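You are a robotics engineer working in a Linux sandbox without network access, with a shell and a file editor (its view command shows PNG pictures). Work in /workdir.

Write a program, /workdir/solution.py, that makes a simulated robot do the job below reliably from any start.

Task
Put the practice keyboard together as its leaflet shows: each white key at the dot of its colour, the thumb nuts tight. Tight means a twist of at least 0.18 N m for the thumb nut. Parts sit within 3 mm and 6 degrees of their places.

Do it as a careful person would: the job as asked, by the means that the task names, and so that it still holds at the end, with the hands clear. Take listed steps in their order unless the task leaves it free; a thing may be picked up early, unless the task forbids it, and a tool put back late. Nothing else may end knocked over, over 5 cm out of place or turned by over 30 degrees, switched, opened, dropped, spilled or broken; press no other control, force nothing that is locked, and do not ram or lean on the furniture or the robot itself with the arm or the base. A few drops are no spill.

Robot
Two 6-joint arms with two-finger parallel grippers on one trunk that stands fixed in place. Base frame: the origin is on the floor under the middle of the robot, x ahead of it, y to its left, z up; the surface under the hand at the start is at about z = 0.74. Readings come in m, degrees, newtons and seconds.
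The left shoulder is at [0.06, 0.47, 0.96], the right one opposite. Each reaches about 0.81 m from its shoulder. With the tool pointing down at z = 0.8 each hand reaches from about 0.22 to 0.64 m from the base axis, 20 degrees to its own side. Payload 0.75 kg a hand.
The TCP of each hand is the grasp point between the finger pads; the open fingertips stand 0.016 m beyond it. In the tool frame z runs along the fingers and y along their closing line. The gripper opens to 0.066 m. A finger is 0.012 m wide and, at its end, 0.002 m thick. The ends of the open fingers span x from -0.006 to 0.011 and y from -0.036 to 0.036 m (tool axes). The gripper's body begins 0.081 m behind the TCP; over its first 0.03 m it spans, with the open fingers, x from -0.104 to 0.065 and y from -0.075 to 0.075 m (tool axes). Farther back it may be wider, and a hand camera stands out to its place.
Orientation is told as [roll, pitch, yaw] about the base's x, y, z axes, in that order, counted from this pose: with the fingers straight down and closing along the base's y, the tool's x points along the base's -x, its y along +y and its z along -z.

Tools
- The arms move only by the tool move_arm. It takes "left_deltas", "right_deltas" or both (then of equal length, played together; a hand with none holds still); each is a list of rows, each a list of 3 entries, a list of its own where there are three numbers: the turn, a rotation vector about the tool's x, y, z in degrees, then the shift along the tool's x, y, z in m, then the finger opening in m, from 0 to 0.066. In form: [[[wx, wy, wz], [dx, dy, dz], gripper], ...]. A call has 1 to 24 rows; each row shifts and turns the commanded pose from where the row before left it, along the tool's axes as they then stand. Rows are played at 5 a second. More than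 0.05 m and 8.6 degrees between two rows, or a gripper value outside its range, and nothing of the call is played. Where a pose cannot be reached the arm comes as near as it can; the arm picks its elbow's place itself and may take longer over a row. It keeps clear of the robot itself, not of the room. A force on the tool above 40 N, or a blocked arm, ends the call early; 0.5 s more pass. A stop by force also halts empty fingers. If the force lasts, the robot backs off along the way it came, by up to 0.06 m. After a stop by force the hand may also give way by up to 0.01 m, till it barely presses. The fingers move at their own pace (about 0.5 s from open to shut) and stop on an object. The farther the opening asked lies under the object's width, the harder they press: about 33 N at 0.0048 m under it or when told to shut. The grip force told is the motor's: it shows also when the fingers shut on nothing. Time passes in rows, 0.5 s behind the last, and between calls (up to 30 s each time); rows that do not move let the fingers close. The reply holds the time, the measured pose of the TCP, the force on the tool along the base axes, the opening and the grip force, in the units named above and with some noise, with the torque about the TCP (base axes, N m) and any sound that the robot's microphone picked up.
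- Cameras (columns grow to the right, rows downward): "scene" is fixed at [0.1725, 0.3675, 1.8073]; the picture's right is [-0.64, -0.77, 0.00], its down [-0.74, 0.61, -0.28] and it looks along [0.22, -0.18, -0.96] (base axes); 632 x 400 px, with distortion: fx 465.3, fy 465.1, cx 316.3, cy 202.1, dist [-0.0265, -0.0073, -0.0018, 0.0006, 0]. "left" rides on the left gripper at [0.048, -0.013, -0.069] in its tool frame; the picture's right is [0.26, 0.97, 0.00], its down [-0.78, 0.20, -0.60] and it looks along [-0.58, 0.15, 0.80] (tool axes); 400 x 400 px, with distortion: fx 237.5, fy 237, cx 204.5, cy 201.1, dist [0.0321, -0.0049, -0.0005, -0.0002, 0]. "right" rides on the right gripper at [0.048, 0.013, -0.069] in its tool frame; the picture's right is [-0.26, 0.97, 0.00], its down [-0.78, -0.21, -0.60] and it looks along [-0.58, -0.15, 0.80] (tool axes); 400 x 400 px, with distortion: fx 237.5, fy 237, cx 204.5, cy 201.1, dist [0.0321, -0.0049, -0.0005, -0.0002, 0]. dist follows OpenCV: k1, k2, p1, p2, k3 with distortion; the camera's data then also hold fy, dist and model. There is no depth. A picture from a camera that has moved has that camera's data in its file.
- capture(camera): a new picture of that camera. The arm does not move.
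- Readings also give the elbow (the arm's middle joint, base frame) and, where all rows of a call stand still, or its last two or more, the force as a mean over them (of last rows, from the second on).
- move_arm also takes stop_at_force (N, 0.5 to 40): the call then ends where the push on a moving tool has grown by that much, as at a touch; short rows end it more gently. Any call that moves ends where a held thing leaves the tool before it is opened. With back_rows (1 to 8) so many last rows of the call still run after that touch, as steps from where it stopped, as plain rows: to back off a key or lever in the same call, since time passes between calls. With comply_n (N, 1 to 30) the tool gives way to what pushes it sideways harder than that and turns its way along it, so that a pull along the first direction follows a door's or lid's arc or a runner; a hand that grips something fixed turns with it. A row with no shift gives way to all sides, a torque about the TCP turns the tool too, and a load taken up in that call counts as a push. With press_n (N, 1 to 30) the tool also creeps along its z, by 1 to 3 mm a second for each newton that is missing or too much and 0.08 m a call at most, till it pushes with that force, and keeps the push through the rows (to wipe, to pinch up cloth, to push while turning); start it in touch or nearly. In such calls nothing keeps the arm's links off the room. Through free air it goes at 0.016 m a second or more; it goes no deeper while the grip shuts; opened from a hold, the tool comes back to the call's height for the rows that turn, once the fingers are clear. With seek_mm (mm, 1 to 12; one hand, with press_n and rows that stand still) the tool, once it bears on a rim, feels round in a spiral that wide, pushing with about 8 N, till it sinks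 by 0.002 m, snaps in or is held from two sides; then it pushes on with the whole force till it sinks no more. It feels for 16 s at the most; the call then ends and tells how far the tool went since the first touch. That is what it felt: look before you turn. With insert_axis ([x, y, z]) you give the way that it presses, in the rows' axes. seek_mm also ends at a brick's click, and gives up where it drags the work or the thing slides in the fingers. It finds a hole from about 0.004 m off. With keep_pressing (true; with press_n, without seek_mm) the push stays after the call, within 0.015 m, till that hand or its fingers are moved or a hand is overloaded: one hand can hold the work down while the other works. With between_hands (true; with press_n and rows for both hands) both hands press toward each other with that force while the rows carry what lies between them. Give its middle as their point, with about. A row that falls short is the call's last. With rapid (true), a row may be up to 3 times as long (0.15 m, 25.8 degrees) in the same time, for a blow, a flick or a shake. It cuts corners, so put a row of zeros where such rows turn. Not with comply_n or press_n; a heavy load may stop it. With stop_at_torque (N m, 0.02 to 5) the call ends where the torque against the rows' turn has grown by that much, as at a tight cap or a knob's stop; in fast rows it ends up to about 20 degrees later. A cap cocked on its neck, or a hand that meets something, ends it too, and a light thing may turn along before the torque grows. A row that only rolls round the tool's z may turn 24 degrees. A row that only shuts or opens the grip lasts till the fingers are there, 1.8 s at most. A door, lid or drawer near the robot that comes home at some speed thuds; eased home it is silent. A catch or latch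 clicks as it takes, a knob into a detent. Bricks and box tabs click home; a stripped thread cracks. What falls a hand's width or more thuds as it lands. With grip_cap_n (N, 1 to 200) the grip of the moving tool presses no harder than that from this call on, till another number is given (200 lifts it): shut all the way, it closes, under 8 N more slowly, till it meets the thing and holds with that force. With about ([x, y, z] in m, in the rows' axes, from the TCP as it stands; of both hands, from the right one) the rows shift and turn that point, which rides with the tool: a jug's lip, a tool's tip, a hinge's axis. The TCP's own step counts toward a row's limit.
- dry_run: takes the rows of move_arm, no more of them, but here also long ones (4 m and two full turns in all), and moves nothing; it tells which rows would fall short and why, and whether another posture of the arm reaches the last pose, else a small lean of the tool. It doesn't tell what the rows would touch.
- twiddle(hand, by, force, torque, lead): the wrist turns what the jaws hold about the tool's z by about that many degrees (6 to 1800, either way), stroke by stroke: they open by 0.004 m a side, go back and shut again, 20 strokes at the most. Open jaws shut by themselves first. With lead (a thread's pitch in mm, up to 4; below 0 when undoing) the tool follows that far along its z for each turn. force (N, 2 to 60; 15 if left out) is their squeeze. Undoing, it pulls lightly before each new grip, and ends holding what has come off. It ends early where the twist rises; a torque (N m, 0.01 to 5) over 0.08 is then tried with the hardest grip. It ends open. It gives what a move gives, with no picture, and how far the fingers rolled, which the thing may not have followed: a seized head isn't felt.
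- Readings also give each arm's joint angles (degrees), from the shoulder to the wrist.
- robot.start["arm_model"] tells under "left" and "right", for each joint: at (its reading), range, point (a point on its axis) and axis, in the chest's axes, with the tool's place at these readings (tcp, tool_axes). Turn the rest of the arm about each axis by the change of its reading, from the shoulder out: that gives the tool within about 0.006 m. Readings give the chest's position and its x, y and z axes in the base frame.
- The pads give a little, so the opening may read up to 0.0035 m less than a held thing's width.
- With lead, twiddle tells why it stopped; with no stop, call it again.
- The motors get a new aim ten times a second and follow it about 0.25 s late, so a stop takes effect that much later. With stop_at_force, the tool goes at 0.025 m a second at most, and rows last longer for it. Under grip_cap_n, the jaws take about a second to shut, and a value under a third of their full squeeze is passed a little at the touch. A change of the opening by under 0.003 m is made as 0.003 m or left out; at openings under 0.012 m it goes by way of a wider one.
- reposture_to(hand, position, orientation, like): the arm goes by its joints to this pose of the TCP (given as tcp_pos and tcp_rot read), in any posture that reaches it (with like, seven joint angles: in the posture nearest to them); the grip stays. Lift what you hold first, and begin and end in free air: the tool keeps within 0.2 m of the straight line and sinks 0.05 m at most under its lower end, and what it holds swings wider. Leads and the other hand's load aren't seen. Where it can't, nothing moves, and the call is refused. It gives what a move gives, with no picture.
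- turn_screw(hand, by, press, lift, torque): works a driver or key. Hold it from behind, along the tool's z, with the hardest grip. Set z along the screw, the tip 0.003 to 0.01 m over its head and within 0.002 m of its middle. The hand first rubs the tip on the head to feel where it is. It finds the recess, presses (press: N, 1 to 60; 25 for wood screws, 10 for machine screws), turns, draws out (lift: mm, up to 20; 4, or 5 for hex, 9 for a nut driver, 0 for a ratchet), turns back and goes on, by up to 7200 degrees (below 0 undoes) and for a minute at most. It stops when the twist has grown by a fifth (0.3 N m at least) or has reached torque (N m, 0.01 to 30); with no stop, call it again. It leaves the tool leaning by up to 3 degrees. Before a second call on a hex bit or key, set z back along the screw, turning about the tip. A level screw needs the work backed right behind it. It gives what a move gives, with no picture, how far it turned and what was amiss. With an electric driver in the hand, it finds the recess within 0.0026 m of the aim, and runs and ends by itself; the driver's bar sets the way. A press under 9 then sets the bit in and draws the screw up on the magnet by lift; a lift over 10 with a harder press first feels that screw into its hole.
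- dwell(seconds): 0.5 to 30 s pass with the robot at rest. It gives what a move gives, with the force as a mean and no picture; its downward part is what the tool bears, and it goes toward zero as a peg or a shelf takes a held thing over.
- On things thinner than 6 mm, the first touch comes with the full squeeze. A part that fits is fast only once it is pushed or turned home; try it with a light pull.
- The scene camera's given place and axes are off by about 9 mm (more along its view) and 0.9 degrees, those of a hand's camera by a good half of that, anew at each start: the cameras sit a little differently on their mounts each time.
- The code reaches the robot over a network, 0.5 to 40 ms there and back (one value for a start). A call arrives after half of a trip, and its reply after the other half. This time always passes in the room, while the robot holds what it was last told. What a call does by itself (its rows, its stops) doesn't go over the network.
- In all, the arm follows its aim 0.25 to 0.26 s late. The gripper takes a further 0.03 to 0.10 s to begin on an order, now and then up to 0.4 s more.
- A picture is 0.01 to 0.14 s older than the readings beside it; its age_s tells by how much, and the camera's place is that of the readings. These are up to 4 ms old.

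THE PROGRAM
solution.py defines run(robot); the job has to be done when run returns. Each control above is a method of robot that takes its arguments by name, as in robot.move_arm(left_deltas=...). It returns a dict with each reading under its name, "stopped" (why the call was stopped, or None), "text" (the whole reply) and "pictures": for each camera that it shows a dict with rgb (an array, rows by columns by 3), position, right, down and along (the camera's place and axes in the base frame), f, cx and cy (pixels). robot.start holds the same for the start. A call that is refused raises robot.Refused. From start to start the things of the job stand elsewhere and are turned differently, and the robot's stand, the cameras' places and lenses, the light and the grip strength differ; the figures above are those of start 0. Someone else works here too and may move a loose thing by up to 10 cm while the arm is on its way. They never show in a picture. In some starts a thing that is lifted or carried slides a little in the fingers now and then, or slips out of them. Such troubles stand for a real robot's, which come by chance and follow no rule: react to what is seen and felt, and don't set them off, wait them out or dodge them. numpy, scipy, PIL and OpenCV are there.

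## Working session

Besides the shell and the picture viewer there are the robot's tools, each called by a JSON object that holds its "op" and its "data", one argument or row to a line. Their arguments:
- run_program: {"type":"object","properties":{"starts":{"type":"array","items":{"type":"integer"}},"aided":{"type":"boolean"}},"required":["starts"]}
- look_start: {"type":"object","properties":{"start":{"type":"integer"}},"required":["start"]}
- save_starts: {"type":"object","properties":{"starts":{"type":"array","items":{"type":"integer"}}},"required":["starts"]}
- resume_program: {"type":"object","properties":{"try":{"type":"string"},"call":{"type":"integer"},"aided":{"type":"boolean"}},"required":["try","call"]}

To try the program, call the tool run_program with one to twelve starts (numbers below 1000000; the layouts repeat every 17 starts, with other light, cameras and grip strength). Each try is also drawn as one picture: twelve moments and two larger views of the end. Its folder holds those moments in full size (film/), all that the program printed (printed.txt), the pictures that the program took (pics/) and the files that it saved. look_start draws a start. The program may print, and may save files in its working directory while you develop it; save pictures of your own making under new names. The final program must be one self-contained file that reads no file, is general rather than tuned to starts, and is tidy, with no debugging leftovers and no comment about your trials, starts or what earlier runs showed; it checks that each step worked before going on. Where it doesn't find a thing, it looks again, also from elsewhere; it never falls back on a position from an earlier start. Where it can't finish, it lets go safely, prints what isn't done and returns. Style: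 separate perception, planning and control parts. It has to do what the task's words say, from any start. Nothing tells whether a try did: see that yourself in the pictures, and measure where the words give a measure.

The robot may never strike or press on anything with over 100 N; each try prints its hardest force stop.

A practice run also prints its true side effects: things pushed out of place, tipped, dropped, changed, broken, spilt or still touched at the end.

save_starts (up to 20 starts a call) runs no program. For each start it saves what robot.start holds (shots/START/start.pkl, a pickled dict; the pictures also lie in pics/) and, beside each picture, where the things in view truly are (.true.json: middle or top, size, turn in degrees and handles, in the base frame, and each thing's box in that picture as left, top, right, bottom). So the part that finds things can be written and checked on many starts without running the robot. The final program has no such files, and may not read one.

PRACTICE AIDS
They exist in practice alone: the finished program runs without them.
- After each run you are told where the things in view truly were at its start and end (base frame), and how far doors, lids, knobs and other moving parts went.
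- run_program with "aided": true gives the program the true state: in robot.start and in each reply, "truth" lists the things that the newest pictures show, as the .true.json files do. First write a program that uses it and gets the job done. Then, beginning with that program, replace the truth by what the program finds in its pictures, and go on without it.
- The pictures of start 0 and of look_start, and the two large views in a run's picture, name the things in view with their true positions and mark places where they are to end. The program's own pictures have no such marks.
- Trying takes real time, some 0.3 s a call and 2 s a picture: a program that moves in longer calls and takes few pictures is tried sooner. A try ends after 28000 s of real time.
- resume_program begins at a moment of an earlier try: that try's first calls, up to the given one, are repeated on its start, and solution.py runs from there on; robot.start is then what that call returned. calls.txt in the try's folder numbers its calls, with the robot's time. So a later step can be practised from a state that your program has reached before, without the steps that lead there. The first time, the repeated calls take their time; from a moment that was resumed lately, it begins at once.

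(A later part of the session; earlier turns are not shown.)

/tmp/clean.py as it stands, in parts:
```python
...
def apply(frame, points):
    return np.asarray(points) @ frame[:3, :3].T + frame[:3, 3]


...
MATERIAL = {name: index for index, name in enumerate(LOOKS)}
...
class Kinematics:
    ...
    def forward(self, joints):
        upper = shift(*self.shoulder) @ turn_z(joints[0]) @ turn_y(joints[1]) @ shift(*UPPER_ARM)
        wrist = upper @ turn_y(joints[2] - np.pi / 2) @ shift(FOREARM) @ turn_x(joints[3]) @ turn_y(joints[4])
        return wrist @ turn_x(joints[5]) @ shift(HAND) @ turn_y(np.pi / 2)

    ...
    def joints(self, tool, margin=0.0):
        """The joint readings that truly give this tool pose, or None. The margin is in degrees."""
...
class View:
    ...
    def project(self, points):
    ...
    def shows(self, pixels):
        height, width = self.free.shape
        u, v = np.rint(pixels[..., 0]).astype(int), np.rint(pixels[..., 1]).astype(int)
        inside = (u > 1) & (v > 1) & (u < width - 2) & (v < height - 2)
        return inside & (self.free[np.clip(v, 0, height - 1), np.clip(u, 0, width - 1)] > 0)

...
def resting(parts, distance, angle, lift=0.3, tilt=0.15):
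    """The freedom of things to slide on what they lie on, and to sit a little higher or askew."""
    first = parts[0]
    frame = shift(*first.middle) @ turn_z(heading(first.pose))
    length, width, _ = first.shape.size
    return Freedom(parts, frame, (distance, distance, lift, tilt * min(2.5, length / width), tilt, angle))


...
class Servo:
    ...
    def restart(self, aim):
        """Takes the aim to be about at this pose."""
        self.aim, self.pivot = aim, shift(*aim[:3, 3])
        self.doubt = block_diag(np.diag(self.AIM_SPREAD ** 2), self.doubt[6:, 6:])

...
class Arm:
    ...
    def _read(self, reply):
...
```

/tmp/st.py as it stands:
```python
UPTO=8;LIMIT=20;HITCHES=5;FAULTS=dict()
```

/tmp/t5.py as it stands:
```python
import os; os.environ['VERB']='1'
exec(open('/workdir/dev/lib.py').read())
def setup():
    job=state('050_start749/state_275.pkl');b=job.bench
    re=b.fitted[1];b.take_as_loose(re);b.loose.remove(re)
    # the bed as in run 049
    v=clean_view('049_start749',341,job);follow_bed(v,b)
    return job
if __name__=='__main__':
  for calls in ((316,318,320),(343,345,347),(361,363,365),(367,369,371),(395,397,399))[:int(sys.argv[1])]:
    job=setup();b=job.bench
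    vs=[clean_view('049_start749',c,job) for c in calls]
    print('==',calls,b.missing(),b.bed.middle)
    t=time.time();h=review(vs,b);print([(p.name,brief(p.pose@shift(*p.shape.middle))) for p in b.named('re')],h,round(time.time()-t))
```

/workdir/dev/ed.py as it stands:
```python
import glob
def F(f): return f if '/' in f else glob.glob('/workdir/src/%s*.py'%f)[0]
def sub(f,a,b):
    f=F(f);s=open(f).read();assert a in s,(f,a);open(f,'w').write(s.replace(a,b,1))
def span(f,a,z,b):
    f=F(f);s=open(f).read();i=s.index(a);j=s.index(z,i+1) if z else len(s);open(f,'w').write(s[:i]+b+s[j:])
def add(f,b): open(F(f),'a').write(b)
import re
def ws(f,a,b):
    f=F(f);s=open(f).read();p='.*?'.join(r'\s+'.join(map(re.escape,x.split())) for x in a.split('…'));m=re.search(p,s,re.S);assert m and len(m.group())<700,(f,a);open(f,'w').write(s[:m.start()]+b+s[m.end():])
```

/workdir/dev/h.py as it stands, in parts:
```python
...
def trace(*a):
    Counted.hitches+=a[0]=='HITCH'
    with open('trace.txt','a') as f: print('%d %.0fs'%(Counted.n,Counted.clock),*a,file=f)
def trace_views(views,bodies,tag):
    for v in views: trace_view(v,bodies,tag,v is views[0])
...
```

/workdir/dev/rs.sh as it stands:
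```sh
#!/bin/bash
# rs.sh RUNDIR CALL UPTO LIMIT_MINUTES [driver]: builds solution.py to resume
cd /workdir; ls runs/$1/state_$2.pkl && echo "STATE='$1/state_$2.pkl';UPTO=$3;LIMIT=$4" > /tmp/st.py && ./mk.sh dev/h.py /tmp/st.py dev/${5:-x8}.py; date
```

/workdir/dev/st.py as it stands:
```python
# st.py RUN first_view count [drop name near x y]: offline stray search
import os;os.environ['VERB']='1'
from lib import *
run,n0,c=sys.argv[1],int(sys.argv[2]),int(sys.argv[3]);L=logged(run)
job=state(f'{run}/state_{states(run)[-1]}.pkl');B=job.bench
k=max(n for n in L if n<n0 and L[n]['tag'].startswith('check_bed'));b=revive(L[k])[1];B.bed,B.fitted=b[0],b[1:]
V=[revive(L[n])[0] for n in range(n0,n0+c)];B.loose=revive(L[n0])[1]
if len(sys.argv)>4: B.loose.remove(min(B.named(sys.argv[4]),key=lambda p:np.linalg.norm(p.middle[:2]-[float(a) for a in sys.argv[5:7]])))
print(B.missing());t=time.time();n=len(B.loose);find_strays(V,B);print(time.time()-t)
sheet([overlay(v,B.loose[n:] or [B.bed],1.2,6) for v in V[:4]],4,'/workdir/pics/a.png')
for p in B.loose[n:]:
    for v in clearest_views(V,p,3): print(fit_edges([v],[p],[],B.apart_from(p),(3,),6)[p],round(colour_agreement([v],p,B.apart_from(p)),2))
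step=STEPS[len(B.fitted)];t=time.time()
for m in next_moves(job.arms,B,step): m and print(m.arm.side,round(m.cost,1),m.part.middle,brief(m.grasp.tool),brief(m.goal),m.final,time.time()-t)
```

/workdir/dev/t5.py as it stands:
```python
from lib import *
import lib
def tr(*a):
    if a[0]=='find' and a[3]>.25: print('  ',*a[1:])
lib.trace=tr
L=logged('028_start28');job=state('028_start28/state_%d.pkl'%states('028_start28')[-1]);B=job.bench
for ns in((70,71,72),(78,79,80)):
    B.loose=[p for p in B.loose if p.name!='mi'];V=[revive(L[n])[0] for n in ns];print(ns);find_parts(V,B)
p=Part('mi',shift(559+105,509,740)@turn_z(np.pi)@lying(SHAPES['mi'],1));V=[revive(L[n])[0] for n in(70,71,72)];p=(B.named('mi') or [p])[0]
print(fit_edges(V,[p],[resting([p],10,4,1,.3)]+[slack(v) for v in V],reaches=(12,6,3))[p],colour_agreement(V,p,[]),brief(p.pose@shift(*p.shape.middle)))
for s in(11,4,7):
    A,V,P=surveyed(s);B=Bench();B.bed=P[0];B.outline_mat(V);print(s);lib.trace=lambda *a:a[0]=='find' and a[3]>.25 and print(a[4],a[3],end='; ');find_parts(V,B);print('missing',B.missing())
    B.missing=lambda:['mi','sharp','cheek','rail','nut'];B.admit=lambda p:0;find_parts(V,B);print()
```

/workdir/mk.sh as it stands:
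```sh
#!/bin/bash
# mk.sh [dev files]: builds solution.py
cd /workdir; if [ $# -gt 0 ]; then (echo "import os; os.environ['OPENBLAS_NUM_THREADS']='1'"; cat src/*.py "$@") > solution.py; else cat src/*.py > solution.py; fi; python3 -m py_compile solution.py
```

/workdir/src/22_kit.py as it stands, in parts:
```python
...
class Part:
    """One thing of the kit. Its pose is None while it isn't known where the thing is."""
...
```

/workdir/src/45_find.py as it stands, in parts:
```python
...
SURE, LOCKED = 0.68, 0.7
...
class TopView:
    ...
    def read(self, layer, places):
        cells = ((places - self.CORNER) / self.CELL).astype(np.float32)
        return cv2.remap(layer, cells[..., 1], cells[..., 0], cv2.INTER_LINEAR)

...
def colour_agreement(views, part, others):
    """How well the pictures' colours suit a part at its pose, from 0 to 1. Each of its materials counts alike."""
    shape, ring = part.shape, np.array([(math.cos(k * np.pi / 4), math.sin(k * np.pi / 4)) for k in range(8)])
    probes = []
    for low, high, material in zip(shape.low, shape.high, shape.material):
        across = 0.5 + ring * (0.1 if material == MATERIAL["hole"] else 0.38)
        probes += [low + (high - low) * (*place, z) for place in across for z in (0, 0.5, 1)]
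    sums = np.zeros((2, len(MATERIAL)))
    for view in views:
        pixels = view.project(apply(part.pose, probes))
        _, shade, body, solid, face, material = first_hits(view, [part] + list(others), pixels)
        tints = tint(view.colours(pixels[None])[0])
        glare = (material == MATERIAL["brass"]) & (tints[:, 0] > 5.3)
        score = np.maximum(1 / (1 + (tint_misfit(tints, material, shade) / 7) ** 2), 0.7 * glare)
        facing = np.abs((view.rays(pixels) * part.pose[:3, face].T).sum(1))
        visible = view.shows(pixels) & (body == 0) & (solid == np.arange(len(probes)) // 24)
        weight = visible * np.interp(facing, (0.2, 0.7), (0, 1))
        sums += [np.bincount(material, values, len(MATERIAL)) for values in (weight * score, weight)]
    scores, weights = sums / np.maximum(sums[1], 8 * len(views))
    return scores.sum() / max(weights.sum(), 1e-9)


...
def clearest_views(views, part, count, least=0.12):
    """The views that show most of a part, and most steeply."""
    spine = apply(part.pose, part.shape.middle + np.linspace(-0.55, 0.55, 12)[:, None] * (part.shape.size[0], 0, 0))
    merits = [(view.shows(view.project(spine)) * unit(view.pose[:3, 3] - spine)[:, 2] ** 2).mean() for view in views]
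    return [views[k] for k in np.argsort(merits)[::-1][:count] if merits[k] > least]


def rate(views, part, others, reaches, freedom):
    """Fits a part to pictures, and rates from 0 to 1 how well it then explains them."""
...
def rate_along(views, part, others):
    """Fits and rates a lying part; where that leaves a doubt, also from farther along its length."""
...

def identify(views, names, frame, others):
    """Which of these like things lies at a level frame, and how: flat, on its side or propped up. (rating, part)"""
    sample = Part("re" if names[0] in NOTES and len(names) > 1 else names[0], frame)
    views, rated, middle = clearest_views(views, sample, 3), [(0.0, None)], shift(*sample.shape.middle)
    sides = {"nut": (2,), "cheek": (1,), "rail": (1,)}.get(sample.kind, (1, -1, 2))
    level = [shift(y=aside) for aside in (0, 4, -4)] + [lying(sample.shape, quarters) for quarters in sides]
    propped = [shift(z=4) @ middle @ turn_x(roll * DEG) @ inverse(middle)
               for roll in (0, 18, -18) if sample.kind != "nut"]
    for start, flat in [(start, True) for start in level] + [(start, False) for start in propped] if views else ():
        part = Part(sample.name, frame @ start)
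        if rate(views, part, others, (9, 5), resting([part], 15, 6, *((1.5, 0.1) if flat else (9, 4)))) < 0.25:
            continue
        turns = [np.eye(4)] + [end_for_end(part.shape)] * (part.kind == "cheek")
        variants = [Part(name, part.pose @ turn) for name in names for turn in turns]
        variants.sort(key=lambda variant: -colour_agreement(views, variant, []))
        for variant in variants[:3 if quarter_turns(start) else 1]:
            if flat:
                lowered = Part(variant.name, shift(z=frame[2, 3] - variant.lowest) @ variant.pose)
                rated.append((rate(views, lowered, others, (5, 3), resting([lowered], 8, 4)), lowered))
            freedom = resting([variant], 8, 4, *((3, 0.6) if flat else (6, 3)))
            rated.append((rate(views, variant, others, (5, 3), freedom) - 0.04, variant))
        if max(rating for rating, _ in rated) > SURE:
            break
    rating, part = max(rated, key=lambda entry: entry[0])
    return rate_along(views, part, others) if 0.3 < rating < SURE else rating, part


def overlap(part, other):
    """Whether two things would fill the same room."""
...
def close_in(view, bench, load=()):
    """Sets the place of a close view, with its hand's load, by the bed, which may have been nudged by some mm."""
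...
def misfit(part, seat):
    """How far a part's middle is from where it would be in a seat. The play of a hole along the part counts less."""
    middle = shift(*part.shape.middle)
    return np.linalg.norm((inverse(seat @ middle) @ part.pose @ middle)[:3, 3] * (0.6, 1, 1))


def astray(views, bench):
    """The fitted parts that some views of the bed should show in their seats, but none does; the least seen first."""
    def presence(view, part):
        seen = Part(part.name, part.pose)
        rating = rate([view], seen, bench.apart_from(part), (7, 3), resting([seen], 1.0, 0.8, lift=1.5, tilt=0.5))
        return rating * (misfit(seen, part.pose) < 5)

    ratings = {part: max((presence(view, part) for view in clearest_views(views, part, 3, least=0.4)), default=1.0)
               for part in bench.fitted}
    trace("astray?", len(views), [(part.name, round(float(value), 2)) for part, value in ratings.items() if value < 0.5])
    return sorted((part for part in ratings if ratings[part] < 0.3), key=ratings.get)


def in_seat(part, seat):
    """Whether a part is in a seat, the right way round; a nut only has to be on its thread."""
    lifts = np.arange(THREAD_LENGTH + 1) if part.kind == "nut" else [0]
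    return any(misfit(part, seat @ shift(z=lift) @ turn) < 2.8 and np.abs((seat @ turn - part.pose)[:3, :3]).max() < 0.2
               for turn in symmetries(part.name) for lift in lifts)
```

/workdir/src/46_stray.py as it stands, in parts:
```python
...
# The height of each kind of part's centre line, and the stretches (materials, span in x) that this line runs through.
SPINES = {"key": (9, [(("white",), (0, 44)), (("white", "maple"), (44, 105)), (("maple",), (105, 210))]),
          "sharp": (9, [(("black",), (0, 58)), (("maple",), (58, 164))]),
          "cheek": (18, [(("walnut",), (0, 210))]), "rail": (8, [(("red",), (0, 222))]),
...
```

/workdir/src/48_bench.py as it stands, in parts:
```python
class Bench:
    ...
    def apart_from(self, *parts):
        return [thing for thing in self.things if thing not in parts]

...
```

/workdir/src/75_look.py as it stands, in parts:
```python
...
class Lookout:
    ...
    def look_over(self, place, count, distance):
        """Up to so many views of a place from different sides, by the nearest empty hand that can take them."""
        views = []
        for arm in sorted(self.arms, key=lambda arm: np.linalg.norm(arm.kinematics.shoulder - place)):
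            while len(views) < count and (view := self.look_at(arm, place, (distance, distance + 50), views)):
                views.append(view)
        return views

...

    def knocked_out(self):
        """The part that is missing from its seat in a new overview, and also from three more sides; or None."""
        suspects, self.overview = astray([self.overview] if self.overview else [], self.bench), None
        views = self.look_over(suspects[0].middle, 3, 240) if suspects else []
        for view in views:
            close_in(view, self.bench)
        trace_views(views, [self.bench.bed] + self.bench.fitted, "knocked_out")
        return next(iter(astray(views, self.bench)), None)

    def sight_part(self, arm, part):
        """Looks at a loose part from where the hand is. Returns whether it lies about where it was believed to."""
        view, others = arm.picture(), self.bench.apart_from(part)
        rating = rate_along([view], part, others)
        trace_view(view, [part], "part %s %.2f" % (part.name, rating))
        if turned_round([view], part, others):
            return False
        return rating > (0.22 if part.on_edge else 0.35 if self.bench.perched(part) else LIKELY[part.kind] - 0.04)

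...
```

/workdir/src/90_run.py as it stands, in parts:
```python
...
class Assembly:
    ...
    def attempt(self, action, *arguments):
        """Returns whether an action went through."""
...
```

```bash
cd /workdir && cat dev/x8.py dev/h.py && cat > /tmp/e1.py <<'E'
exec(open('/workdir/dev/ed.py').read())
sub('46','''SPINES = {"key": (9, [(("white",), (0, 44)), (("white", "maple"), (44, 105)), (("maple",), (105, 210))]),
          "sharp": (9, [(("black",), (0, 58)), (("maple",), (58, 164))]),''',
'''# Maple and brass look white where they face the light.
SPINES = {"key": (9, [(("white",), (0, 44)), (("maple", "white"), (44, 210))]),
          "sharp": (9, [(("black",), (0, 58)), (("maple", "white"), (58, 164))]),''')
sub('45','''        glare = (material == MATERIAL["brass"]) & (tints[:, 0] > 5.3)
''','''        glare = tints[:, 0] > np.select([material == MATERIAL["brass"], material == MATERIAL["maple"]], [5.3, 5.42], 9)
''')
sub('45','''    rating, part = max(rated, key=lambda entry: entry[0])
    return rate_along(views, part, others) if 0.3 < rating < SURE else rating, part
''','''    rating, part = max(rated, key=lambda entry: entry[0])
    if 0.3 < rating < SURE:
        rating = rate_along(views, part, others)
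    return rating if part and head_shows(views, part) else 0.0, part
''')
sub('45','''def identify(views''','''def head_shows(views, part):
    """Whether some view shows a key's or a sharp's head; the rest of them is too much like any wooden edge."""
    head = apply(part.pose, np.linspace(part.shape.low[0], part.shape.high[0], 9))
    return part.kind not in ("key", "sharp") or any(view.shows(view.project(head)).mean() > 0.4 for view in views)


def identify(views''')
span('45','def astray(','def in_seat(','''def astray(views, bench, least=0.28):
    """The fitted parts that some views of the bed should show in their seats, but rate lower; the least seen first."""
    def presence(part):
        clear, seen = clearest_views(views, part, 3, least=0.4), Part(part.name, part.pose)
        freedom = resting([seen], 1.0, 0.8, lift=1.5, tilt=0.5)
        rating = rate(clear, seen, bench.apart_from(part), (7, 3), freedom) if clear else 1.0
        return rating * (misfit(seen, part.pose) < 5)

    ratings = {part: presence(part) for part in bench.fitted}
    trace("astray?", len(views), [(part.name, round(float(value), 2)) for part, value in ratings.items() if value < 0.5])
    return sorted((part for part in ratings if ratings[part] < least), key=ratings.get)


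''')
span('75','    def knocked_out(','    def sight_part(','''    def look_at_seats(self, place, count, distance):
        """Views of a place on the bed, each set by the bed and what is fitted on it."""
        views = self.look_over(place, count, distance)
        for view in views:
            close_in(view, self.bench)
        trace_views(views, [self.bench.bed] + self.bench.fitted, "look_at_seats")
        return views

    def knocked_out(self):
        """After a new overview: the fitted part that it doesn't show in its seat, nor do three more views; or None."""
        views, self.overview = [self.overview] if self.overview else [], None
        hidden = [part.middle for part in self.bench.fitted if views and not clearest_views(views, part, 1, least=0.4)]
        views += self.look_at_seats(np.mean(hidden, 0), 1, 270) if hidden else []
        suspects = astray(views, self.bench, least=0.4)
        views = self.look_at_seats(suspects[0].middle, 3, 240) if suspects else []
        return next(iter(astray(views, self.bench)), None)

''')
E
python3 /tmp/e1.py && grep -n "key\b\|def .*shape\|sharp" src/22_kit.py | head -20; python3 /tmp/t5.py 5 2>&1 | grep -v "find rail\|find sharp\|0.0 None" | cut -c1-200
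```

```text
# ---------------- development harness
import pickle,time,traceback
np.set_printoptions(precision=2,suppress=True,linewidth=220)
exec(open('/workdir/dev/draw.py').read())
class Counted:
    n=0;hitches=0;clock=0;views=0
    def __init__(s,r): s.r=r;s.start=r.start;s.Refused=r.Refused
    def __getattr__(s,k):
        def f(**a):
            if time.time()-T0>60*globals().get('LIMIT',20) or os.path.exists('/tmp/stop'): trace('TIME LIMIT');raise Enough
            Counted.n+=1;d=getattr(s.r,k)(**a);Counted.clock=d.get('clock',Counted.clock)
            odd=[l for l in d['text'].split('\n') if any(w in l.lower() for w in('sound','heard','thud','click','stop','reach','left the','slip','crack')) and 'so far' not in l]
            if k!='capture' and (odd or d.get('stopped')): trace('  !',k,d.get('stopped'),' / '.join(odd)[:400])
            return d
        return f
def trace(*a):
    Counted.hitches+=a[0]=='HITCH'
    with open('trace.txt','a') as f: print('%d %.0fs'%(Counted.n,Counted.clock),*a,file=f)
def trace_views(views,bodies,tag):
    for v in views: trace_view(v,bodies,tag,v is views[0])
def trace_view(view,bodies,tag,say=True):
    Counted.views+=1;say and trace('v%d'%Counted.views,tag)
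    with open('views.pkl','ab') as f: pickle.dump(dict(n=Counted.views,tag=tag,png=cv2.imencode('.png',view.rgb)[1],free=np.packbits(view.free),v={k:getattr(view,k) for k in('gain','joints','focal','centre','distortion','pose')},kin=dict(view.kinematics.__dict__),bodies=[(b.name,b.pose) for b in bodies]),f)
def save_state(arms,bench,tag):
    trace('STATE',tag,'real %.0f cpu %.0f rss %.0f'%(time.time()-T0,time.process_time(),resource.getrusage(0).ru_maxrss/1e3))
    pickle.dump(dict(arms=[(a.kinematics.__dict__,{k:getattr(a,k) for k in('gain','command','opening','last_opening','joints','width')}|dict(servo={k:v for k,v in a.servo.__dict__.items() if k!='kinematics'})) for a in arms],bed=bench.bed.pose,mat=bench.mat,loose=[(p.name,p.pose) for p in bench.loose],fitted=[(p.name,p.pose) for p in bench.fitted],tight=len(bench.tight),steps=[[id(s) for s in STEPS].index(id(x)) for x in bench.step_of.values()]),open('state_%d.pkl'%Counted.n,'wb'))
def load_state(robot,path):
    D=pickle.load(open('/workdir/runs/'+path,'rb'));Counted.n=int(path.split('_')[-1][:-4]);robot.start=pickle.load(open('/workdir/shots/0/start.pkl','rb'))
    job=Assembly(robot);b=job.bench
    for a,(k,d) in zip(job.arms,D['arms']): a.kinematics.__dict__.update(k);s=d.pop('servo',{});a.__dict__.update(d);a.servo.restart(a.kinematics.forward(a.command));a.servo.__dict__.update(s)
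    b.bed=Part('bed',D['bed']);b.mat=D['mat'];b.loose=[Part(*p) for p in D['loose']];b.step_of={Part(*p):STEPS[k] for p,k in zip(D['fitted'],D.get('steps',range(17)))};b.tight=b.fitted[15:15+D.get('tight',0)]
    return job
import resource
T0=time.time();_run=run
class Enough(Exception): pass
def _saving(f):
    def g(s,step):
        save_state(s.arms,s.bench,f.__name__+' '+step.name)
        done=len(s.bench.fitted)+len(s.bench.tight)
        if done>getattr(Counted,'done',-1): Counted.done=done;Counted.hitches=0
        if done>=globals().get('UPTO',99) or Counted.hitches>=globals().get('HITCHES',4): print('dev stop at',step.name);raise Enough
        return f(s,step)
    g.__name__=f.__name__;return g
Assembly.fit=_saving(Assembly.fit);Assembly.tighten=_saving(Assembly.tighten)
def run(robot):
    global print,T0
    T0=time.time();robot=Counted(robot);say=__builtins__['print'] if isinstance(__builtins__,dict) else __builtins__.print
    def print(*a,**k):
        if k or not a[0].startswith('Hitch'): say(*a,**k)
    try:
        if 'STATE' in globals(): job=load_state(robot,STATE);job.work();job.attempt(job.inspect);job.clear_hands();job.report()
        else: _run(robot)
    except Enough: pass
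    except Exception: trace('CRASH',traceback.format_exc());print(traceback.format_exc()[-500:])
    trace('END','real %.0f cpu %.0f'%(time.time()-T0,time.process_time()))
_follow=Arm.follow
def _logged_follow(s,path,touching=False,**o):
    q0=s.joints.copy();ok=_follow(s,path,touching,**o)
    with open('moves.txt','a') as f: print(Counted.n,s.side[0],len(path),'T'*touching,ok,'SURPRISE'*int(s.servo.surprised and not touching),'q',(s.joints/DEG).round(),'dq',((path[-1]-(path[-2] if len(path)>1 else q0))/DEG).round(2),'err',((s.joints-path[-1])/DEG).round(2),'miss',(s.kinematics.forward(path[-1])-s.kinematics.forward(s.joints))[:3,3].round(1),s.reply[s.side+'_ft_force'],s.reply[s.side+'_wrist_torque'],round(s.width,1),file=f)
    with open('moves.pkl','ab') as f: pickle.dump((Counted.n,s.side,ok,touching,s.held and s.held.name,q0,path[-2] if len(path)>1 else q0,path[-1],s.command,s.joints,len(path)),f)
    return ok
Arm.follow=_logged_follow
import random
START=int(os.getcwd().split('start')[-1]) if 'start' in os.getcwd() else 0
_rng=random.Random(START);_travel=Arm.travel;_dropped=collections.Counter()
def _faulty_travel(s,joints,ceiling):
    F=globals().get('FAULTS',{}).get(START,{})
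    if s.held and s.holding and _dropped[s.held.kind]<F.get(s.held.kind,(0,0))[1] and _rng.random()<F[s.held.kind][0]:
        _dropped[s.held.kind]+=1
        s.correction=np.eye(4);st=way_over(s.kinematics,s.joints,joints,apply(s.hold,s.held.shape.corners),ceiling);u=_rng.uniform(0.1,1)
        s.sweep(st[0],st[0]+u*(st[1]-st[0]));trace('INJECT',s.held.name,round(u,2),brief(s.tool));s.grip(s.width+6);s.grip(0);return False
    return _travel(s,joints,ceiling)
Arm.travel=_faulty_travel
18:def bed_shape():
45:def white_key_shape(note):
54:def sharp_shape():
60:def bar_shape(material, length, width, height, holes):
65:def nut_shape():
70:SHAPES = {"bed": bed_shape(), **{note: white_key_shape(note) for note in NOTES}, "sharp": sharp_shape(),
80:        self.kind = "key" if name in NOTES else name
111:         + [key_step("sharp", y, 67.7) for y in SHARP_Y]
== (316, 318, 320) ['re'] [426.41  95.28 795.28]
review rail 0.62
find key 0.78 0.43 re (565.5 280.5 759.5 | -177.2 0.1 -90.3)
find key 0.74 0.0 re (565.4 333.2 762.0 | -179.4 -0.1 -90.6)
find key 0.67 0.42 re (218.7 388.9 764.3 | 90.1 0.1 -95.1)
find key 0.66 0.42 re (213.5 316.6 761.6 | 180.0 -0.0 -94.1)
find key 0.65 0.37 re (221.9 297.4 762.0 | -179.9 0.0 -101.0)
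find key 0.65 0.33 re (221.9 373.0 762.3 | -180.0 -0.1 99.6)
find key 0.65 0.26 re (600.1 25.4 753.0 | -180.0 -0.0 -107.4)
find key 0.64 0.37 re (213.0 249.1 761.8 | -179.9 -0.0 -93.9)
find key 0.64 0.46 re (216.2 364.6 763.2 | 34.2 3.2 -93.8)
find key 0.62 0.0 re (218.0 428.5 764.3 | 33.7 3.6 -94.5)
stray 0.41 re (431.5 130.9 812.9 | 54.6 2.5 11.7)
[('re', '(431.5 130.9 812.9 | 54.6 2.5 11.7)')] [array([431.45, 130.88, 812.9 ])] 21
== (343, 345, 347) ['re'] [426.41  95.28 795.28]
review rail 0.61
find key 0.87 0.46 re (612.8 331.7 754.5 | -90.1 0.0 -116.2)
find key 0.77 0.21 re (604.2 356.7 754.7 | -90.0 -0.0 -118.0)
find key 0.77 0.44 re (617.9 338.5 755.2 | -90.2 0.1 -110.5)
find key 0.72 0.24 re (390.3 527.5 767.1 | -40.0 0.7 179.7)
stray 0.37 re (430.3 133.8 816.6 | 51.5 -0.2 12.8)
[] [array([430.35, 133.83, 816.61])] 18
== (361, 363, 365) ['re'] [426.41  95.28 795.28]
find key 0.79 0.3 re (566.3 315.1 763.8 | 90.2 -0.0 -90.5)
find key 0.77 0.46 re (566.0 256.2 763.8 | 90.4 0.1 -90.8)
find key 0.75 0.35 re (236.2 440.4 763.2 | 30.1 -2.3 -104.1)
find key 0.72 0.47 re (215.5 382.0 760.4 | 30.2 -2.4 -88.8)
find key 0.72 0.28 re (243.7 497.3 762.5 | -15.9 2.3 98.4)
stray 0.36 re (431.0 130.8 811.7 | 52.3 3.1 11.8)
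[] [array([431.02, 130.84, 811.72])] 18
== (367, 369, 371) ['re'] [426.41  95.28 795.28]
review sharp 0.62
review rail 0.63
find key 0.75 0.44 re (565.3 234.6 762.1 | -179.9 0.0 -91.4)
find key 0.73 0.0 re (565.7 274.7 763.8 | -90.3 0.0 -90.5)
find key 0.69 0.0 re (217.8 352.0 763.9 | 90.2 0.1 -91.4)
find key 0.67 0.42 re (214.3 262.9 761.6 | 179.8 0.0 -93.7)
find key 0.65 0.38 re (220.2 262.8 761.7 | -180.0 -0.0 -99.2)
find key 0.63 0.43 re (210.6 295.5 761.9 | 180.0 0.0 -96.0)
find key 0.61 0.37 re (213.1 208.5 762.0 | 180.0 -0.1 -93.7)
find key 0.6 0.0 re (220.7 380.7 767.8 | 30.9 4.0 -95.2)
find key 0.59 0.38 re (209.0 -42.2 761.6 | -179.9 0.1 89.4)
stray 0.42 re (431.7 130.7 812.5 | 55.0 2.2 11.6)
[('re', '(431.7 130.7 812.5 | 55.0 2.2 11.6)')] [array([431.66, 130.66, 812.51])] 25
== (395, 397, 399) ['re'] [426.41  95.28 795.28]
review rail 0.61
find key 0.74 0.44 re (567.0 289.5 764.1 | -89.6 0.0 -89.2)
find key 0.71 0.0 re (566.1 328.8 764.0 | -90.6 0.0 -90.5)
find key 0.68 0.26 re (219.6 335.2 763.7 | 90.0 0.0 -102.3)
find key 0.66 0.46 re (219.9 325.6 770.3 | 36.7 2.3 -94.6)
find key 0.66 0.0 re (215.5 394.9 761.7 | -180.0 -0.1 -91.7)
find key 0.65 0.4 re (213.9 259.0 762.2 | 180.0 0.0 -93.0)
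find key 0.63 0.37 re (217.4 278.7 764.7 | 89.9 0.0 -93.5)
find key 0.59 0.26 re (217.6 410.8 763.7 | 90.0 0.0 100.2)
find key 0.58 0.37 re (212.9 217.9 762.5 | -179.9 0.1 -92.0)
stray 0.41 re (431.4 131.6 813.3 | -125.1 1.8 11.9)
[('re', '(431.4 131.6 813.3 | -125.1 1.8 11.9)')] [array([431.44, 131.63, 813.26])] 21
```

```bash
cd /workdir && cat src/70_arm.py; sed -n 215,236p runs/049_start749/calls.txt | cut -c1-200
```

```text
# ======================================================================
# Control: moving a soft, sticky arm precisely
# ======================================================================

class Servo:
    """Keeps track of the aim that an arm's motors follow, and learns how far the joints lag behind it."""

    # Each joint's usual lag in degrees: by the arm's weight, by friction, and by friction under that weight.
    USUAL = np.array([(0, 0.16, 0), (-1.51, 0.33, 0.85), (-0.26, 0.36, 0),
                      (-0.39, 0.14, 0), (-0.16, 0.2, 0), (0, 0.18, 0)])
    SCATTER = np.array([0.07, 0.22, 0.35, 0.14, 0.28, 0.19])
    AIM_SPREAD = np.array([8, 8, 8, DEG, DEG, DEG])

    def __init__(self, kinematics, joints):
        self.kinematics, self.weights = kinematics, self.USUAL.copy()
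        self.doubt = np.diag(np.r_[np.zeros(6), 0.05 + 0.1 * np.abs(self.USUAL).ravel()] ** 2)
        self.aim, self.pivot, self.surprised = None, None, False
        self.restart(kinematics.forward(joints))

    def restart(self, aim):
        """Takes the aim to be about at this pose."""
        self.aim, self.pivot = aim, shift(*aim[:3, 3])
        self.doubt = block_diag(np.diag(self.AIM_SPREAD ** 2), self.doubt[6:, 6:])

    def rows(self, start, end):
        """Turns and shifts, as finely as the robot takes them, that bring the aim from one posture to another."""
        twist = to_twist(inverse(self.aim) @ self.kinematics.forward(end))
        if np.linalg.norm(twist[:3]) > 49 or np.linalg.norm(twist[3:]) > 8.4 * DEG:
            return self.rows(start, (start + end) / 2) + self.rows((start + end) / 2, end)
        way, turn = twist[:3].round(1), (twist[3:] / DEG).round(1)
        self.aim = rigid(self.aim @ from_twist(np.r_[way, turn * DEG]))
        return [[turn.tolist(), (way / 1000).tolist()]]

    def _nudged(self, joints):
        return [self.kinematics.forward(joints + nudge) for nudge in 1e-3 * np.eye(6)]

    def _causes(self, joints, step):
        heights = [apply(tool, (0, 0, -100))[2] for tool in [self.kinematics.forward(joints)] + self._nudged(joints)]
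        levers = (heights[0] - heights[1:]) / (1, 0.5, 0.3, 0.1, 0.1, 1)
        way = np.clip(step / (0.05 * DEG), -1, 1)
        return np.column_stack([levers, way, way * np.abs(levers)])

    def lead(self, joints, step):
        """How far ahead of the joints the aim has to be for them to make a step."""
        return (self._causes(joints, step) * self.weights).sum(1) * DEG

    def learn(self, joints, step, miss):
        """A Kalman update of the aim and of the lags, from how far a free move fell short of some joint angles."""
        back = inverse(self.kinematics.forward(joints)) @ self.pivot
        jacobian = np.column_stack([to_twist(inverse(self.pivot) @ tool @ back) for tool in self._nudged(joints)]) * 1e3
        design = np.hstack([np.linalg.pinv(jacobian) / DEG, block_diag(*self._causes(joints, step))])
        spread = design @ self.doubt @ design.T + np.diag(self.SCATTER ** 2)
        self.surprised = miss @ np.linalg.solve(spread, miss) > 45 * DEG ** 2
        if not self.surprised:
            gain = np.linalg.solve(spread, design @ self.doubt).T
            change = gain @ miss / DEG
            self.doubt -= gain @ spread @ gain.T
            self.doubt[:6, :6] += np.diag((self.AIM_SPREAD / 100) ** 2)
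            self.weights += change[6:].reshape(self.weights.shape)
            self.aim = self.pivot @ from_twist(-change[:6]) @ inverse(self.pivot) @ self.aim


class Arm:
    """Moves one arm by its joints, leading each by as much as its friction holds it back."""

    def __init__(self, robot, side):
        self.robot, self.side = robot, side
        self.kinematics = Kinematics(robot.start["arm_model"][side], robot.start["chest position"])
        self.correction = np.eye(4)
        self.opening = self.last_opening = WIDE_OPEN
        self._read(robot.start)
        self.command, self.servo = self.joints.copy(), Servo(self.kinematics, self.joints)
        camera = View.told_pose(robot.start["pictures"][side])
        self.kinematics.told_mount = inverse(self.kinematics.forward(self.joints)) @ camera
        cast = View(robot.start["pictures"][side], self.kinematics, self.joints, None).finger_colour()
        self.gain = np.float32((1, 1, 0.96) / cast)
        self.held, self.hold, self.errand = None, None, None
        self.mishaps = collections.Counter()

    def _read(self, reply):
        self.reply = reply
        rotation = Rotation.from_euler("xyz", reply[self.side + "_tcp_rot"], degrees=True).as_matrix()
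        told = pose(rotation, 1000 * np.array(reply[self.side + "_tcp_pos"])) @ FINGERS_DOWN
        coarse = np.delete(reply[self.side + "_joint angles"], 2) * self.kinematics.signs * DEG
        fine = self.kinematics.backward(told)
        self.joints = fine if fine is not None and np.abs(fine - coarse).max() < DEG else coarse
        self.width = 1000 * reply[self.side + "_grip_width"]

    @property
    def tool(self):
        return self.correction @ self.kinematics.tool(self.joints)

    @property
    def holding(self):
        return self.held is not None and self.width > 6

    @property
    def twist(self):
        """The torque in N m against a clockwise roll of the hand, with the wrist's own friction."""
        return -np.dot(self.reply[self.side + "_wrist_torque"], self.kinematics.forward(self.joints)[:3, 2])

    def solve(self, tool):
        return self.kinematics.joints(inverse(self.correction) @ tool)

    def _send(self, commands):
        moves = [] if commands and self.opening == self.last_opening else [[[0, 0, 0], [0, 0, 0]]]
        for command in commands:
            moves += self.servo.rows(self.command, command)
            self.command = command
        rows, self.last_opening = [move + [self.opening / 1000] for move in moves], self.opening
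        for first in range(0, len(rows), 24):
            self._read(self.robot.move_arm(**{self.side + "_deltas": rows[first:first + 24]}))
            if self.reply["stopped"] or "out of reach" in self.reply["text"]:
                self.command = self.joints.copy()
                self.servo.restart(self.kinematics.forward(self.joints))
                return False
        return True

    def follow(self, path, touching=False):
        """Goes through joint readings, one a row. Returns whether nothing stopped it."""
        steps = np.diff([self.joints, *path], axis=0)
        leads = np.array([self.servo.lead(joints, step) for joints, step in zip(path, steps)])
        if not self._send([self.joints + leads[0]] + list(path + leads)):
            return False
        if not touching:
            self.servo.learn(path[-1], steps[-1], wrap(path[-1] - self.joints))
        return True

    def steer(self, tools, touching=False):
        """Goes through tool poses, one a row, but more slowly where the elbow has far to go."""
        path = [self.solve(tool) for tool in tools]
        if any(joints is None for joints in path) or np.abs(np.diff([self.joints, *path], axis=0)).max() > 40 * DEG:
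            return False
        legs = [np.linspace(a, b, 2 + int(abs(b - a)[2] / (4 * DEG)))[1:] for a, b in zip([self.joints, *path], path)]
        return self.follow(list(np.concatenate(legs)), touching)

    def sweep(self, *stations):
        """Goes smoothly through stations in joint space."""
        path = np.concatenate([np.linspace(a, b, 12) for a, b in zip([self.joints, *stations], stations)])
        tools = [self.kinematics.forward(joints) for joints in path]
        twists = np.array([to_twist(inverse(a) @ b) for a, b in zip(tools, tools[1:])])
        rows = np.max([np.linalg.norm(twists[:, :3], axis=1) / 36, np.linalg.norm(twists[:, 3:], axis=1) / (7.5 * DEG),
                       np.abs(np.diff(path[:, 2])) / (10 * DEG)], 0)
        progress = np.r_[0, np.cumsum(rows + 1e-9)]
        pace = np.cumsum(np.r_[0.4, np.ones(int(progress[-1])), 0.5, 0.15])
        marks = pace / pace[-1] * progress[-1]
        arrived = self.follow(list(np.column_stack([np.interp(marks, progress, column) for column in path.T])))
        if self.servo.surprised:
            self.servo.restart(self.servo.aim)
        return arrived

    def glide(self, tool, step=12.0, touching=False):
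        """Goes straight to a tool pose, in rows of about `step` mm that get shorter toward the end."""
        start = self.tool
        twist = to_twist(inverse(start) @ tool)
        count = int(max(np.linalg.norm(twist[:3]) / step, np.linalg.norm(twist[3:]) / (4 * DEG)) * 1.4) + 1
        return self.steer([blend(start, tool, 1 - (1 - k / count) ** 1.6) for k in range(1, count + 1)], touching)

    def miss(self, tool):
        """The way from the fingertips to where they would be at this tool pose."""
        return apply(tool, (0, 0, FINGER_TIP)) - apply(self.tool, (0, 0, FINGER_TIP))

    @property
    def scatter(self):
        """By about how many mm the hand's height is a matter of chance; the more, the straighter the elbow."""
        return np.interp(self.joints[2] / DEG, (34, 60), (3.6, 1.0))

    def held_up(self, tool):
        """Whether the hand stands so much higher than a tool pose that something must be in its way."""
        return self.miss(tool)[2] < -2 - 1.5 * self.scatter

    def near(self, tool, sideways, times=1.0):
        return np.linalg.norm(self.miss(tool) / (sideways, sideways, 1.5 + self.scatter / 2)) < times

    def settle(self, tool, sideways, step=8.0):
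        """Goes to a tool pose, and tries again if it comes to rest too far off. Returns whether it is about there."""
        for _ in range(3):
            if not self.glide(tool, step) or self.miss(tool)[2] < -9:
                return False
            if self.near(tool, sideways):
                break
        return self.near(tool, sideways, 2.5)

    def descend(self, tool, height):
        """Goes down to a tool pose from a height over it in short steps, but stops where something bears the hand."""
        for up in np.arange(height, -1, -7):
            if not self.glide(shift(z=up) @ tool, 4 + 8 * (up == height), True) or self.held_up(shift(z=up + 3) @ tool):
                break

    def lift(self, height, step=12.0):
        """Goes straight up, and in toward the shoulder where the reach ends."""
        start = self.tool
        straight = next((up for up in np.arange(height, 0, -5) if self.solve(shift(z=up) @ start) is not None), 0)
        if straight > 0:
            self.glide(shift(z=straight) @ start, step)
        if straight < height:
            self.sweep(raised(self.kinematics, self.joints, height - straight))

    def grip(self, opening):
        self.opening = float(np.clip(opening, 0, WIDE_OPEN))
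        self._send([])

    def travel(self, joints, ceiling):
        """Goes to a far posture, over everything that is lower than the ceiling."""
        load = apply(self.hold, self.held.shape.corners) if self.held else np.zeros((0, 3))
        self.correction = np.eye(4)
        return self.sweep(*way_over(self.kinematics, self.joints, joints, load, ceiling))

    def picture(self):
        """A new view of this hand's camera. If the arm has crept on since its last move, it is read anew first."""
        picture = self.robot.capture(camera=self.side)["pictures"][self.side]
        expected = self.kinematics.forward(self.joints) @ self.kinematics.told_mount
        if np.linalg.norm((View.told_pose(picture) - expected)[:3, 3]) > 4:
            trace("CREPT", (View.told_pose(picture) - expected)[:3, 3].round(1))
            self._send([])
            picture = self.robot.capture(camera=self.side)["pictures"][self.side]
        view = View(picture, self.kinematics, self.joints, self.gain)
        view.pose = self.correction @ view.pose
        view.hide_fingers(self.width)
        return view

    def trust(self, view):
        """Takes the hand to be where the fit of its newest view says."""
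        self.correction = view.pose @ inverse(self.kinematics.camera(view.joints))

    @property
    def parked(self):
        return self.kinematics.backward(shift(330, 0.9 * self.kinematics.shoulder[1], 1010) @ FINGERS_DOWN)

215 374.1 s move_arm
216 375.4 s move_arm
217 376.8 s move_arm
218 378.8 s move_arm
219 380.1 s move_arm
220 381.3 s move_arm
221 381.3 s capture
222 383.9 s move_arm
223 383.9 s capture
224 386.5 s move_arm
225 386.6 s capture
226 388.5 s move_arm
227 388.6 s capture
228 392.3 s move_arm
229 392.4 s capture
230 405.6 s move_arm
231 409.6 s move_arm
232 409.6 s capture
233 410.6 s move_arm
234 411.9 s move_arm
235 414.1 s move_arm
236 415.0 s move_arm
```

```bash
cd /workdir && sed -n 312,318p runs/049_start749/calls.txt; cat > dev/x9.py <<'E'

_load=load_state
def load_state(robot,path):
    now=robot.start
    job=_load(robot,'050_start749/state_%d.pkl'%(250 if now['clock']<420 else 275))
    for a in job.arms:
        a._read(now);a.command=a.joints.copy();a.servo.restart(a.kinematics.forward(a.joints));a.opening=a.last_opening=66
    job.attempt(job.lookout.check_bed);job.attempt(job.check_seats)
    return job
E
dev/rs.sh 050_start749 250 9 25 x9
```

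```text
312 532.7 s capture
313 534.9 s move_arm
314 534.9 s capture
315 546.0 s move_arm
316 546.0 s capture
317 548.2 s move_arm
318 548.2 s capture
runs/050_start749/state_250.pkl
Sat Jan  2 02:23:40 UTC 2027
```

{"op": "resume_program", "data": {
  "try": "049_start749",
  "call": 228
}}

```text
start 749: the program ran to its end; ended at 724 s after 170 calls; force stops 0; side effects: none; picture: runs/051_start749/film.png
truly, at the start (base frame, m): key bed middle [0.43, 0.1, 0.791], turned -90.0 degrees; do key middle [0.44, 0.427, 0.758], turned -90.0 degrees; re key middle [0.44, 0.298, 0.758], turned -90.0 degrees; mi key middle [0.481, 0.516, 0.758], turned 84.0 degrees; fa key middle [0.44, 0.255, 0.758], turned -90.0 degrees; sol key middle [0.44, 0.384, 0.758], turned -90.0 degrees; la key middle [0.44, 0.47, 0.758], turned -90.0 degrees; si key middle [0.44, 0.341, 0.758], turned -90.0 degrees; sharp key middle [0.515, -0.052, 0.763], turned -97.0 degrees; sharp key middle [0.453, -0.091, 0.763], turned -90.0 degrees; sharp key middle [0.489, -0.133, 0.763], turned 84.0 degrees; sharp key middle [0.453, -0.169, 0.763], turned -90.0 degrees; sharp key middle [0.453, -0.208, 0.763], turned -90.0 degrees; cheek block middle [0.44, -0.256, 0.767], turned -90.0 degrees; cheek block middle [0.311, -0.32, 0.767], turned -94.0 degrees; key stop rail middle [0.265, 0.239, 0.757], turned -94.0 degrees
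truly, at the end (base frame, m): key bed middle [0.431, 0.101, 0.791], turned -90.0 degrees; do key middle [0.442, 0.171, 0.785], turned -90.0 degrees; re key middle [0.441, 0.148, 0.785], turned -90.0 degrees; mi key middle [0.441, 0.124, 0.785], turned -90.0 degrees; fa key middle [0.441, 0.101, 0.785], turned -90.0 degrees; sol key middle [0.441, 0.077, 0.785], turned -90.0 degrees; la key middle [0.44, 0.054, 0.785], turned -90.0 degrees; si key middle [0.441, 0.03, 0.785], turned -90.0 degrees; sharp key middle [0.464, 0.162, 0.79], turned -91.0 degrees; sharp key middle [0.453, -0.091, 0.763], turned -90.0 degrees; sharp key middle [0.489, -0.133, 0.763], turned 84.0 degrees; sharp key middle [0.453, -0.169, 0.763], turned -90.0 degrees; sharp key middle [0.463, 0.133, 0.79], turned -90.0 degrees; cheek block middle [0.44, -0.256, 0.767], turned -90.0 degrees; cheek block middle [0.311, -0.32, 0.767], turned -94.0 degrees; key stop rail middle [0.265, 0.239, 0.757], turned -94.0 degrees
dev stop at sharp
```

```bash
cd /workdir; grep -v "holes\|  step\|nudge\|lifting" runs/051_start749/trace.txt | cut -c1-170 | head -70
```

```text
252 394s v1 check_bed True (425.7 95.5 753.0 | 0.0 -0.0 -0.7)
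252 394s astray? 1 [('re', 0.35), ('si', 0.02)]
258 409s v2 look_at_seats
258 409s astray? 3 [('do', 0.21), ('re', 0.09), ('si', 0.02)]
258 409s HITCH knocked out si
264 426s review sharp 0.68
264 426s review rail 0.61
264 426s review si 0.04
264 426s find key 0.87 0.38 si (592.3 126.9 754.6 | -90.2 0.0 -115.7)
264 426s find key 0.86 0.0 None None
264 426s find key 0.85 0.0 None None
264 426s find key 0.82 0.28 si (572.4 245.6 755.1 | -90.0 0.0 -79.5)
264 426s find key 0.82 0.0 None None
264 426s find key 0.79 0.0 None None
264 426s find key 0.79 0.0 None None
264 426s find key 0.78 0.36 si (545.6 349.5 759.3 | 29.9 6.6 2.2)
264 426s find key 0.76 0.27 si (608.5 95.9 755.0 | -90.0 -0.0 -100.2)
264 426s find key 0.74 0.0 None None
264 426s find sharp 0.93 0.67 sharp (483.8 -135.7 766.9 | 0.1 -0.1 173.2)
264 426s find sharp 0.9 0.51 sharp (582.3 -193.0 749.8 | -89.9 0.0 -47.6)
264 426s find sharp 0.87 0.39 sharp (577.4 -26.4 749.4 | 90.2 -0.0 8.2)
264 426s find sharp 0.8 0.43 sharp (580.9 -174.1 757.9 | -179.9 0.0 -37.5)
264 426s find sharp 0.78 0.4 sharp (559.1 301.5 763.4 | 11.9 3.4 7.8)
264 426s find rail 0.98 0.63 rail (262.1 238.6 760.4 | -0.1 -0.0 -93.8)
264 426s find rail 0.95 0.62 rail (262.5 237.9 760.8 | 0.1 0.1 86.0)
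264 426s find rail 0.88 0.41 rail (264.7 259.6 760.8 | 0.1 0.0 86.0)
264 426s find rail 0.84 0.25 rail (260.6 201.4 761.1 | -1.4 2.0 -95.5)
264 426s find rail 0.82 0.42 rail (267.1 291.3 761.0 | -0.1 0.0 -94.0)
264 426s stray 0.57 si (441.8 336.3 764.5 | 0.8 5.3 5.4)
264 426s v5 check_place []
270 448s review si 0.67
270 448s find key 0.91 0.77 si (438.9 337.7 762.2 | -0.0 -0.1 -0.7)
270 448s v8 check_place []
270 448s STATE fit si real 65 cpu 31 rss 305
270 448s STEP si si left True False 1.1 (77.9 0.0 23.1 | 180.0 -12.0 -0.0)
273 457s v11 part si 0.77
277 463s gripped 11.4 [-0.5 -0.1  0.3] 32.6
278 463s load si 0.8 (-0.0 0.3 0.3 | -0.2 -0.2 -0.1) 11.4
278 463s v12 load
280 465s load si 0.81 (0.0 -0.1 -0.0 | -0.1 -0.1 0.1) 11.299999999999999
280 465s v13 load
282 468s load si 0.7 (-0.0 0.1 0.2 | 0.2 -0.3 0.2) 11.299999999999999
282 468s v14 load
282 468s v15 bed 0.50 all 0.50 233 load 0.54 [ 0.5  0.8 -0.7  0.1 -0.1 -0. ]
284 472s load si 0.66 (0.0 -0.0 -0.1 | -0.1 0.3 0.0) 11.299999999999999
284 472s v16 load
284 472s v17 bed 0.53 all 0.53 210 load 0.49 [ 0.7  0.1 -0.6  0.  -0.3  0. ]
286 476s load si 0.7 (-0.1 0.1 0.3 | -0.0 -0.2 0.2) 11.299999999999999
286 476s v18 load
286 476s v19 bed 0.47 all 0.47 236 load 0.54 [ 0.2 -0.2 -0.1 -0.2 -0.3  0.1]
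289 483s load si 0.72 (0.0 -0.0 0.1 | -0.1 -0.1 0.3) 11.299999999999999
289 483s v20 load
289 483s v21 bed 0.47 all 0.47 249 load 0.56 [-0.1  0.5 -0.1  0.1 -0.  -0. ]
291 487s release 0.5 [-0.   0.5 -0.3]
298 494s seated [[0.63, 0.96]] 0.63 (0.4 -0.2 0.9 | -2.0 0.1 -0.0)
298 494s v22 seated
300 497s v24 look_at_seats
300 497s astray? 2 [('re', 0.16), ('mi', 0.5)]
306 506s v25 look_at_seats
306 506s astray? 3 [('re', 0.05), ('mi', 0.19)]
306 506s HITCH knocked out re
312 522s review sharp 0.67
312 522s review rail 0.59
312 522s review re 0.18
312 522s find key 0.77 0.0 re (565.8 309.4 763.8 | -90.7 -0.1 -90.5)
312 522s find key 0.76 0.38 re (563.2 253.8 764.2 | -177.3 0.3 -90.0)
312 522s find key 0.75 0.37 re (565.0 280.5 765.4 | -91.1 0.0 -90.4)
312 522s find key 0.72 0.34 re (228.1 335.8 762.2 | 179.9 0.0 -100.8)
312 522s find key 0.71 0.38 re (216.6 375.6 762.0 | 179.9 -0.0 -93.7)
312 522s find key 0.71 0.37 re (212.9 308.8 761.5 | 180.0 -0.1 -95.0)
```

{"op": "resume_program", "data": {
  "try": "049_start749",
  "call": 315
}}

```text
start 749: the program ran to its end; ended at 874 s after 146 calls; force stops 0; side effects: none; picture: runs/052_start749/film.png
truly, at the start (base frame, m): key bed middle [0.43, 0.1, 0.791], turned -90.0 degrees; do key middle [0.44, 0.427, 0.758], turned -90.0 degrees; re key middle [0.44, 0.298, 0.758], turned -90.0 degrees; mi key middle [0.481, 0.516, 0.758], turned 84.0 degrees; fa key middle [0.44, 0.255, 0.758], turned -90.0 degrees; sol key middle [0.44, 0.384, 0.758], turned -90.0 degrees; la key middle [0.44, 0.47, 0.758], turned -90.0 degrees; si key middle [0.44, 0.341, 0.758], turned -90.0 degrees; sharp key middle [0.515, -0.052, 0.763], turned -97.0 degrees; sharp key middle [0.453, -0.091, 0.763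], turned -90.0 degrees; sharp key middle [0.489, -0.133, 0.763], turned 84.0 degrees; sharp key middle [0.453, -0.169, 0.763], turned -90.0 degrees; sharp key middle [0.453, -0.208, 0.763], turned -90.0 degrees; cheek block middle [0.44, -0.256, 0.767], turned -90.0 degrees; cheek block middle [0.311, -0.32, 0.767], turned -94.0 degrees; key stop rail middle [0.265, 0.239, 0.757], turned -94.0 degrees
truly, at the end (base frame, m): key bed middle [0.431, 0.101, 0.791], turned -90.0 degrees; do key middle [0.442, 0.171, 0.785], turned -90.0 degrees; re key middle [0.441, 0.148, 0.785], turned -90.0 degrees; mi key middle [0.441, 0.124, 0.785], turned -90.0 degrees; fa key middle [0.441, 0.101, 0.785], turned -90.0 degrees; sol key middle [0.441, 0.077, 0.785], turned -90.0 degrees; la key middle [0.44, 0.054, 0.785], turned -90.0 degrees; si key middle [0.441, 0.03, 0.785], turned -90.0 degrees; sharp key middle [0.465, 0.162, 0.79], turned -90.0 degrees; sharp key middle [0.453, -0.091, 0.763], turned -90.0 degrees; sharp key middle [0.489, -0.133, 0.763], turned 84.0 degrees; sharp key middle [0.453, -0.169, 0.763], turned -90.0 degrees; sharp key middle [0.464, 0.134, 0.79], turned -90.0 degrees; cheek block middle [0.44, -0.256, 0.767], turned -90.0 degrees; cheek block middle [0.311, -0.32, 0.767], turned -94.0 degrees; key stop rail middle [0.265, 0.239, 0.757], turned -94.0 degrees
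dev stop at sharp
```

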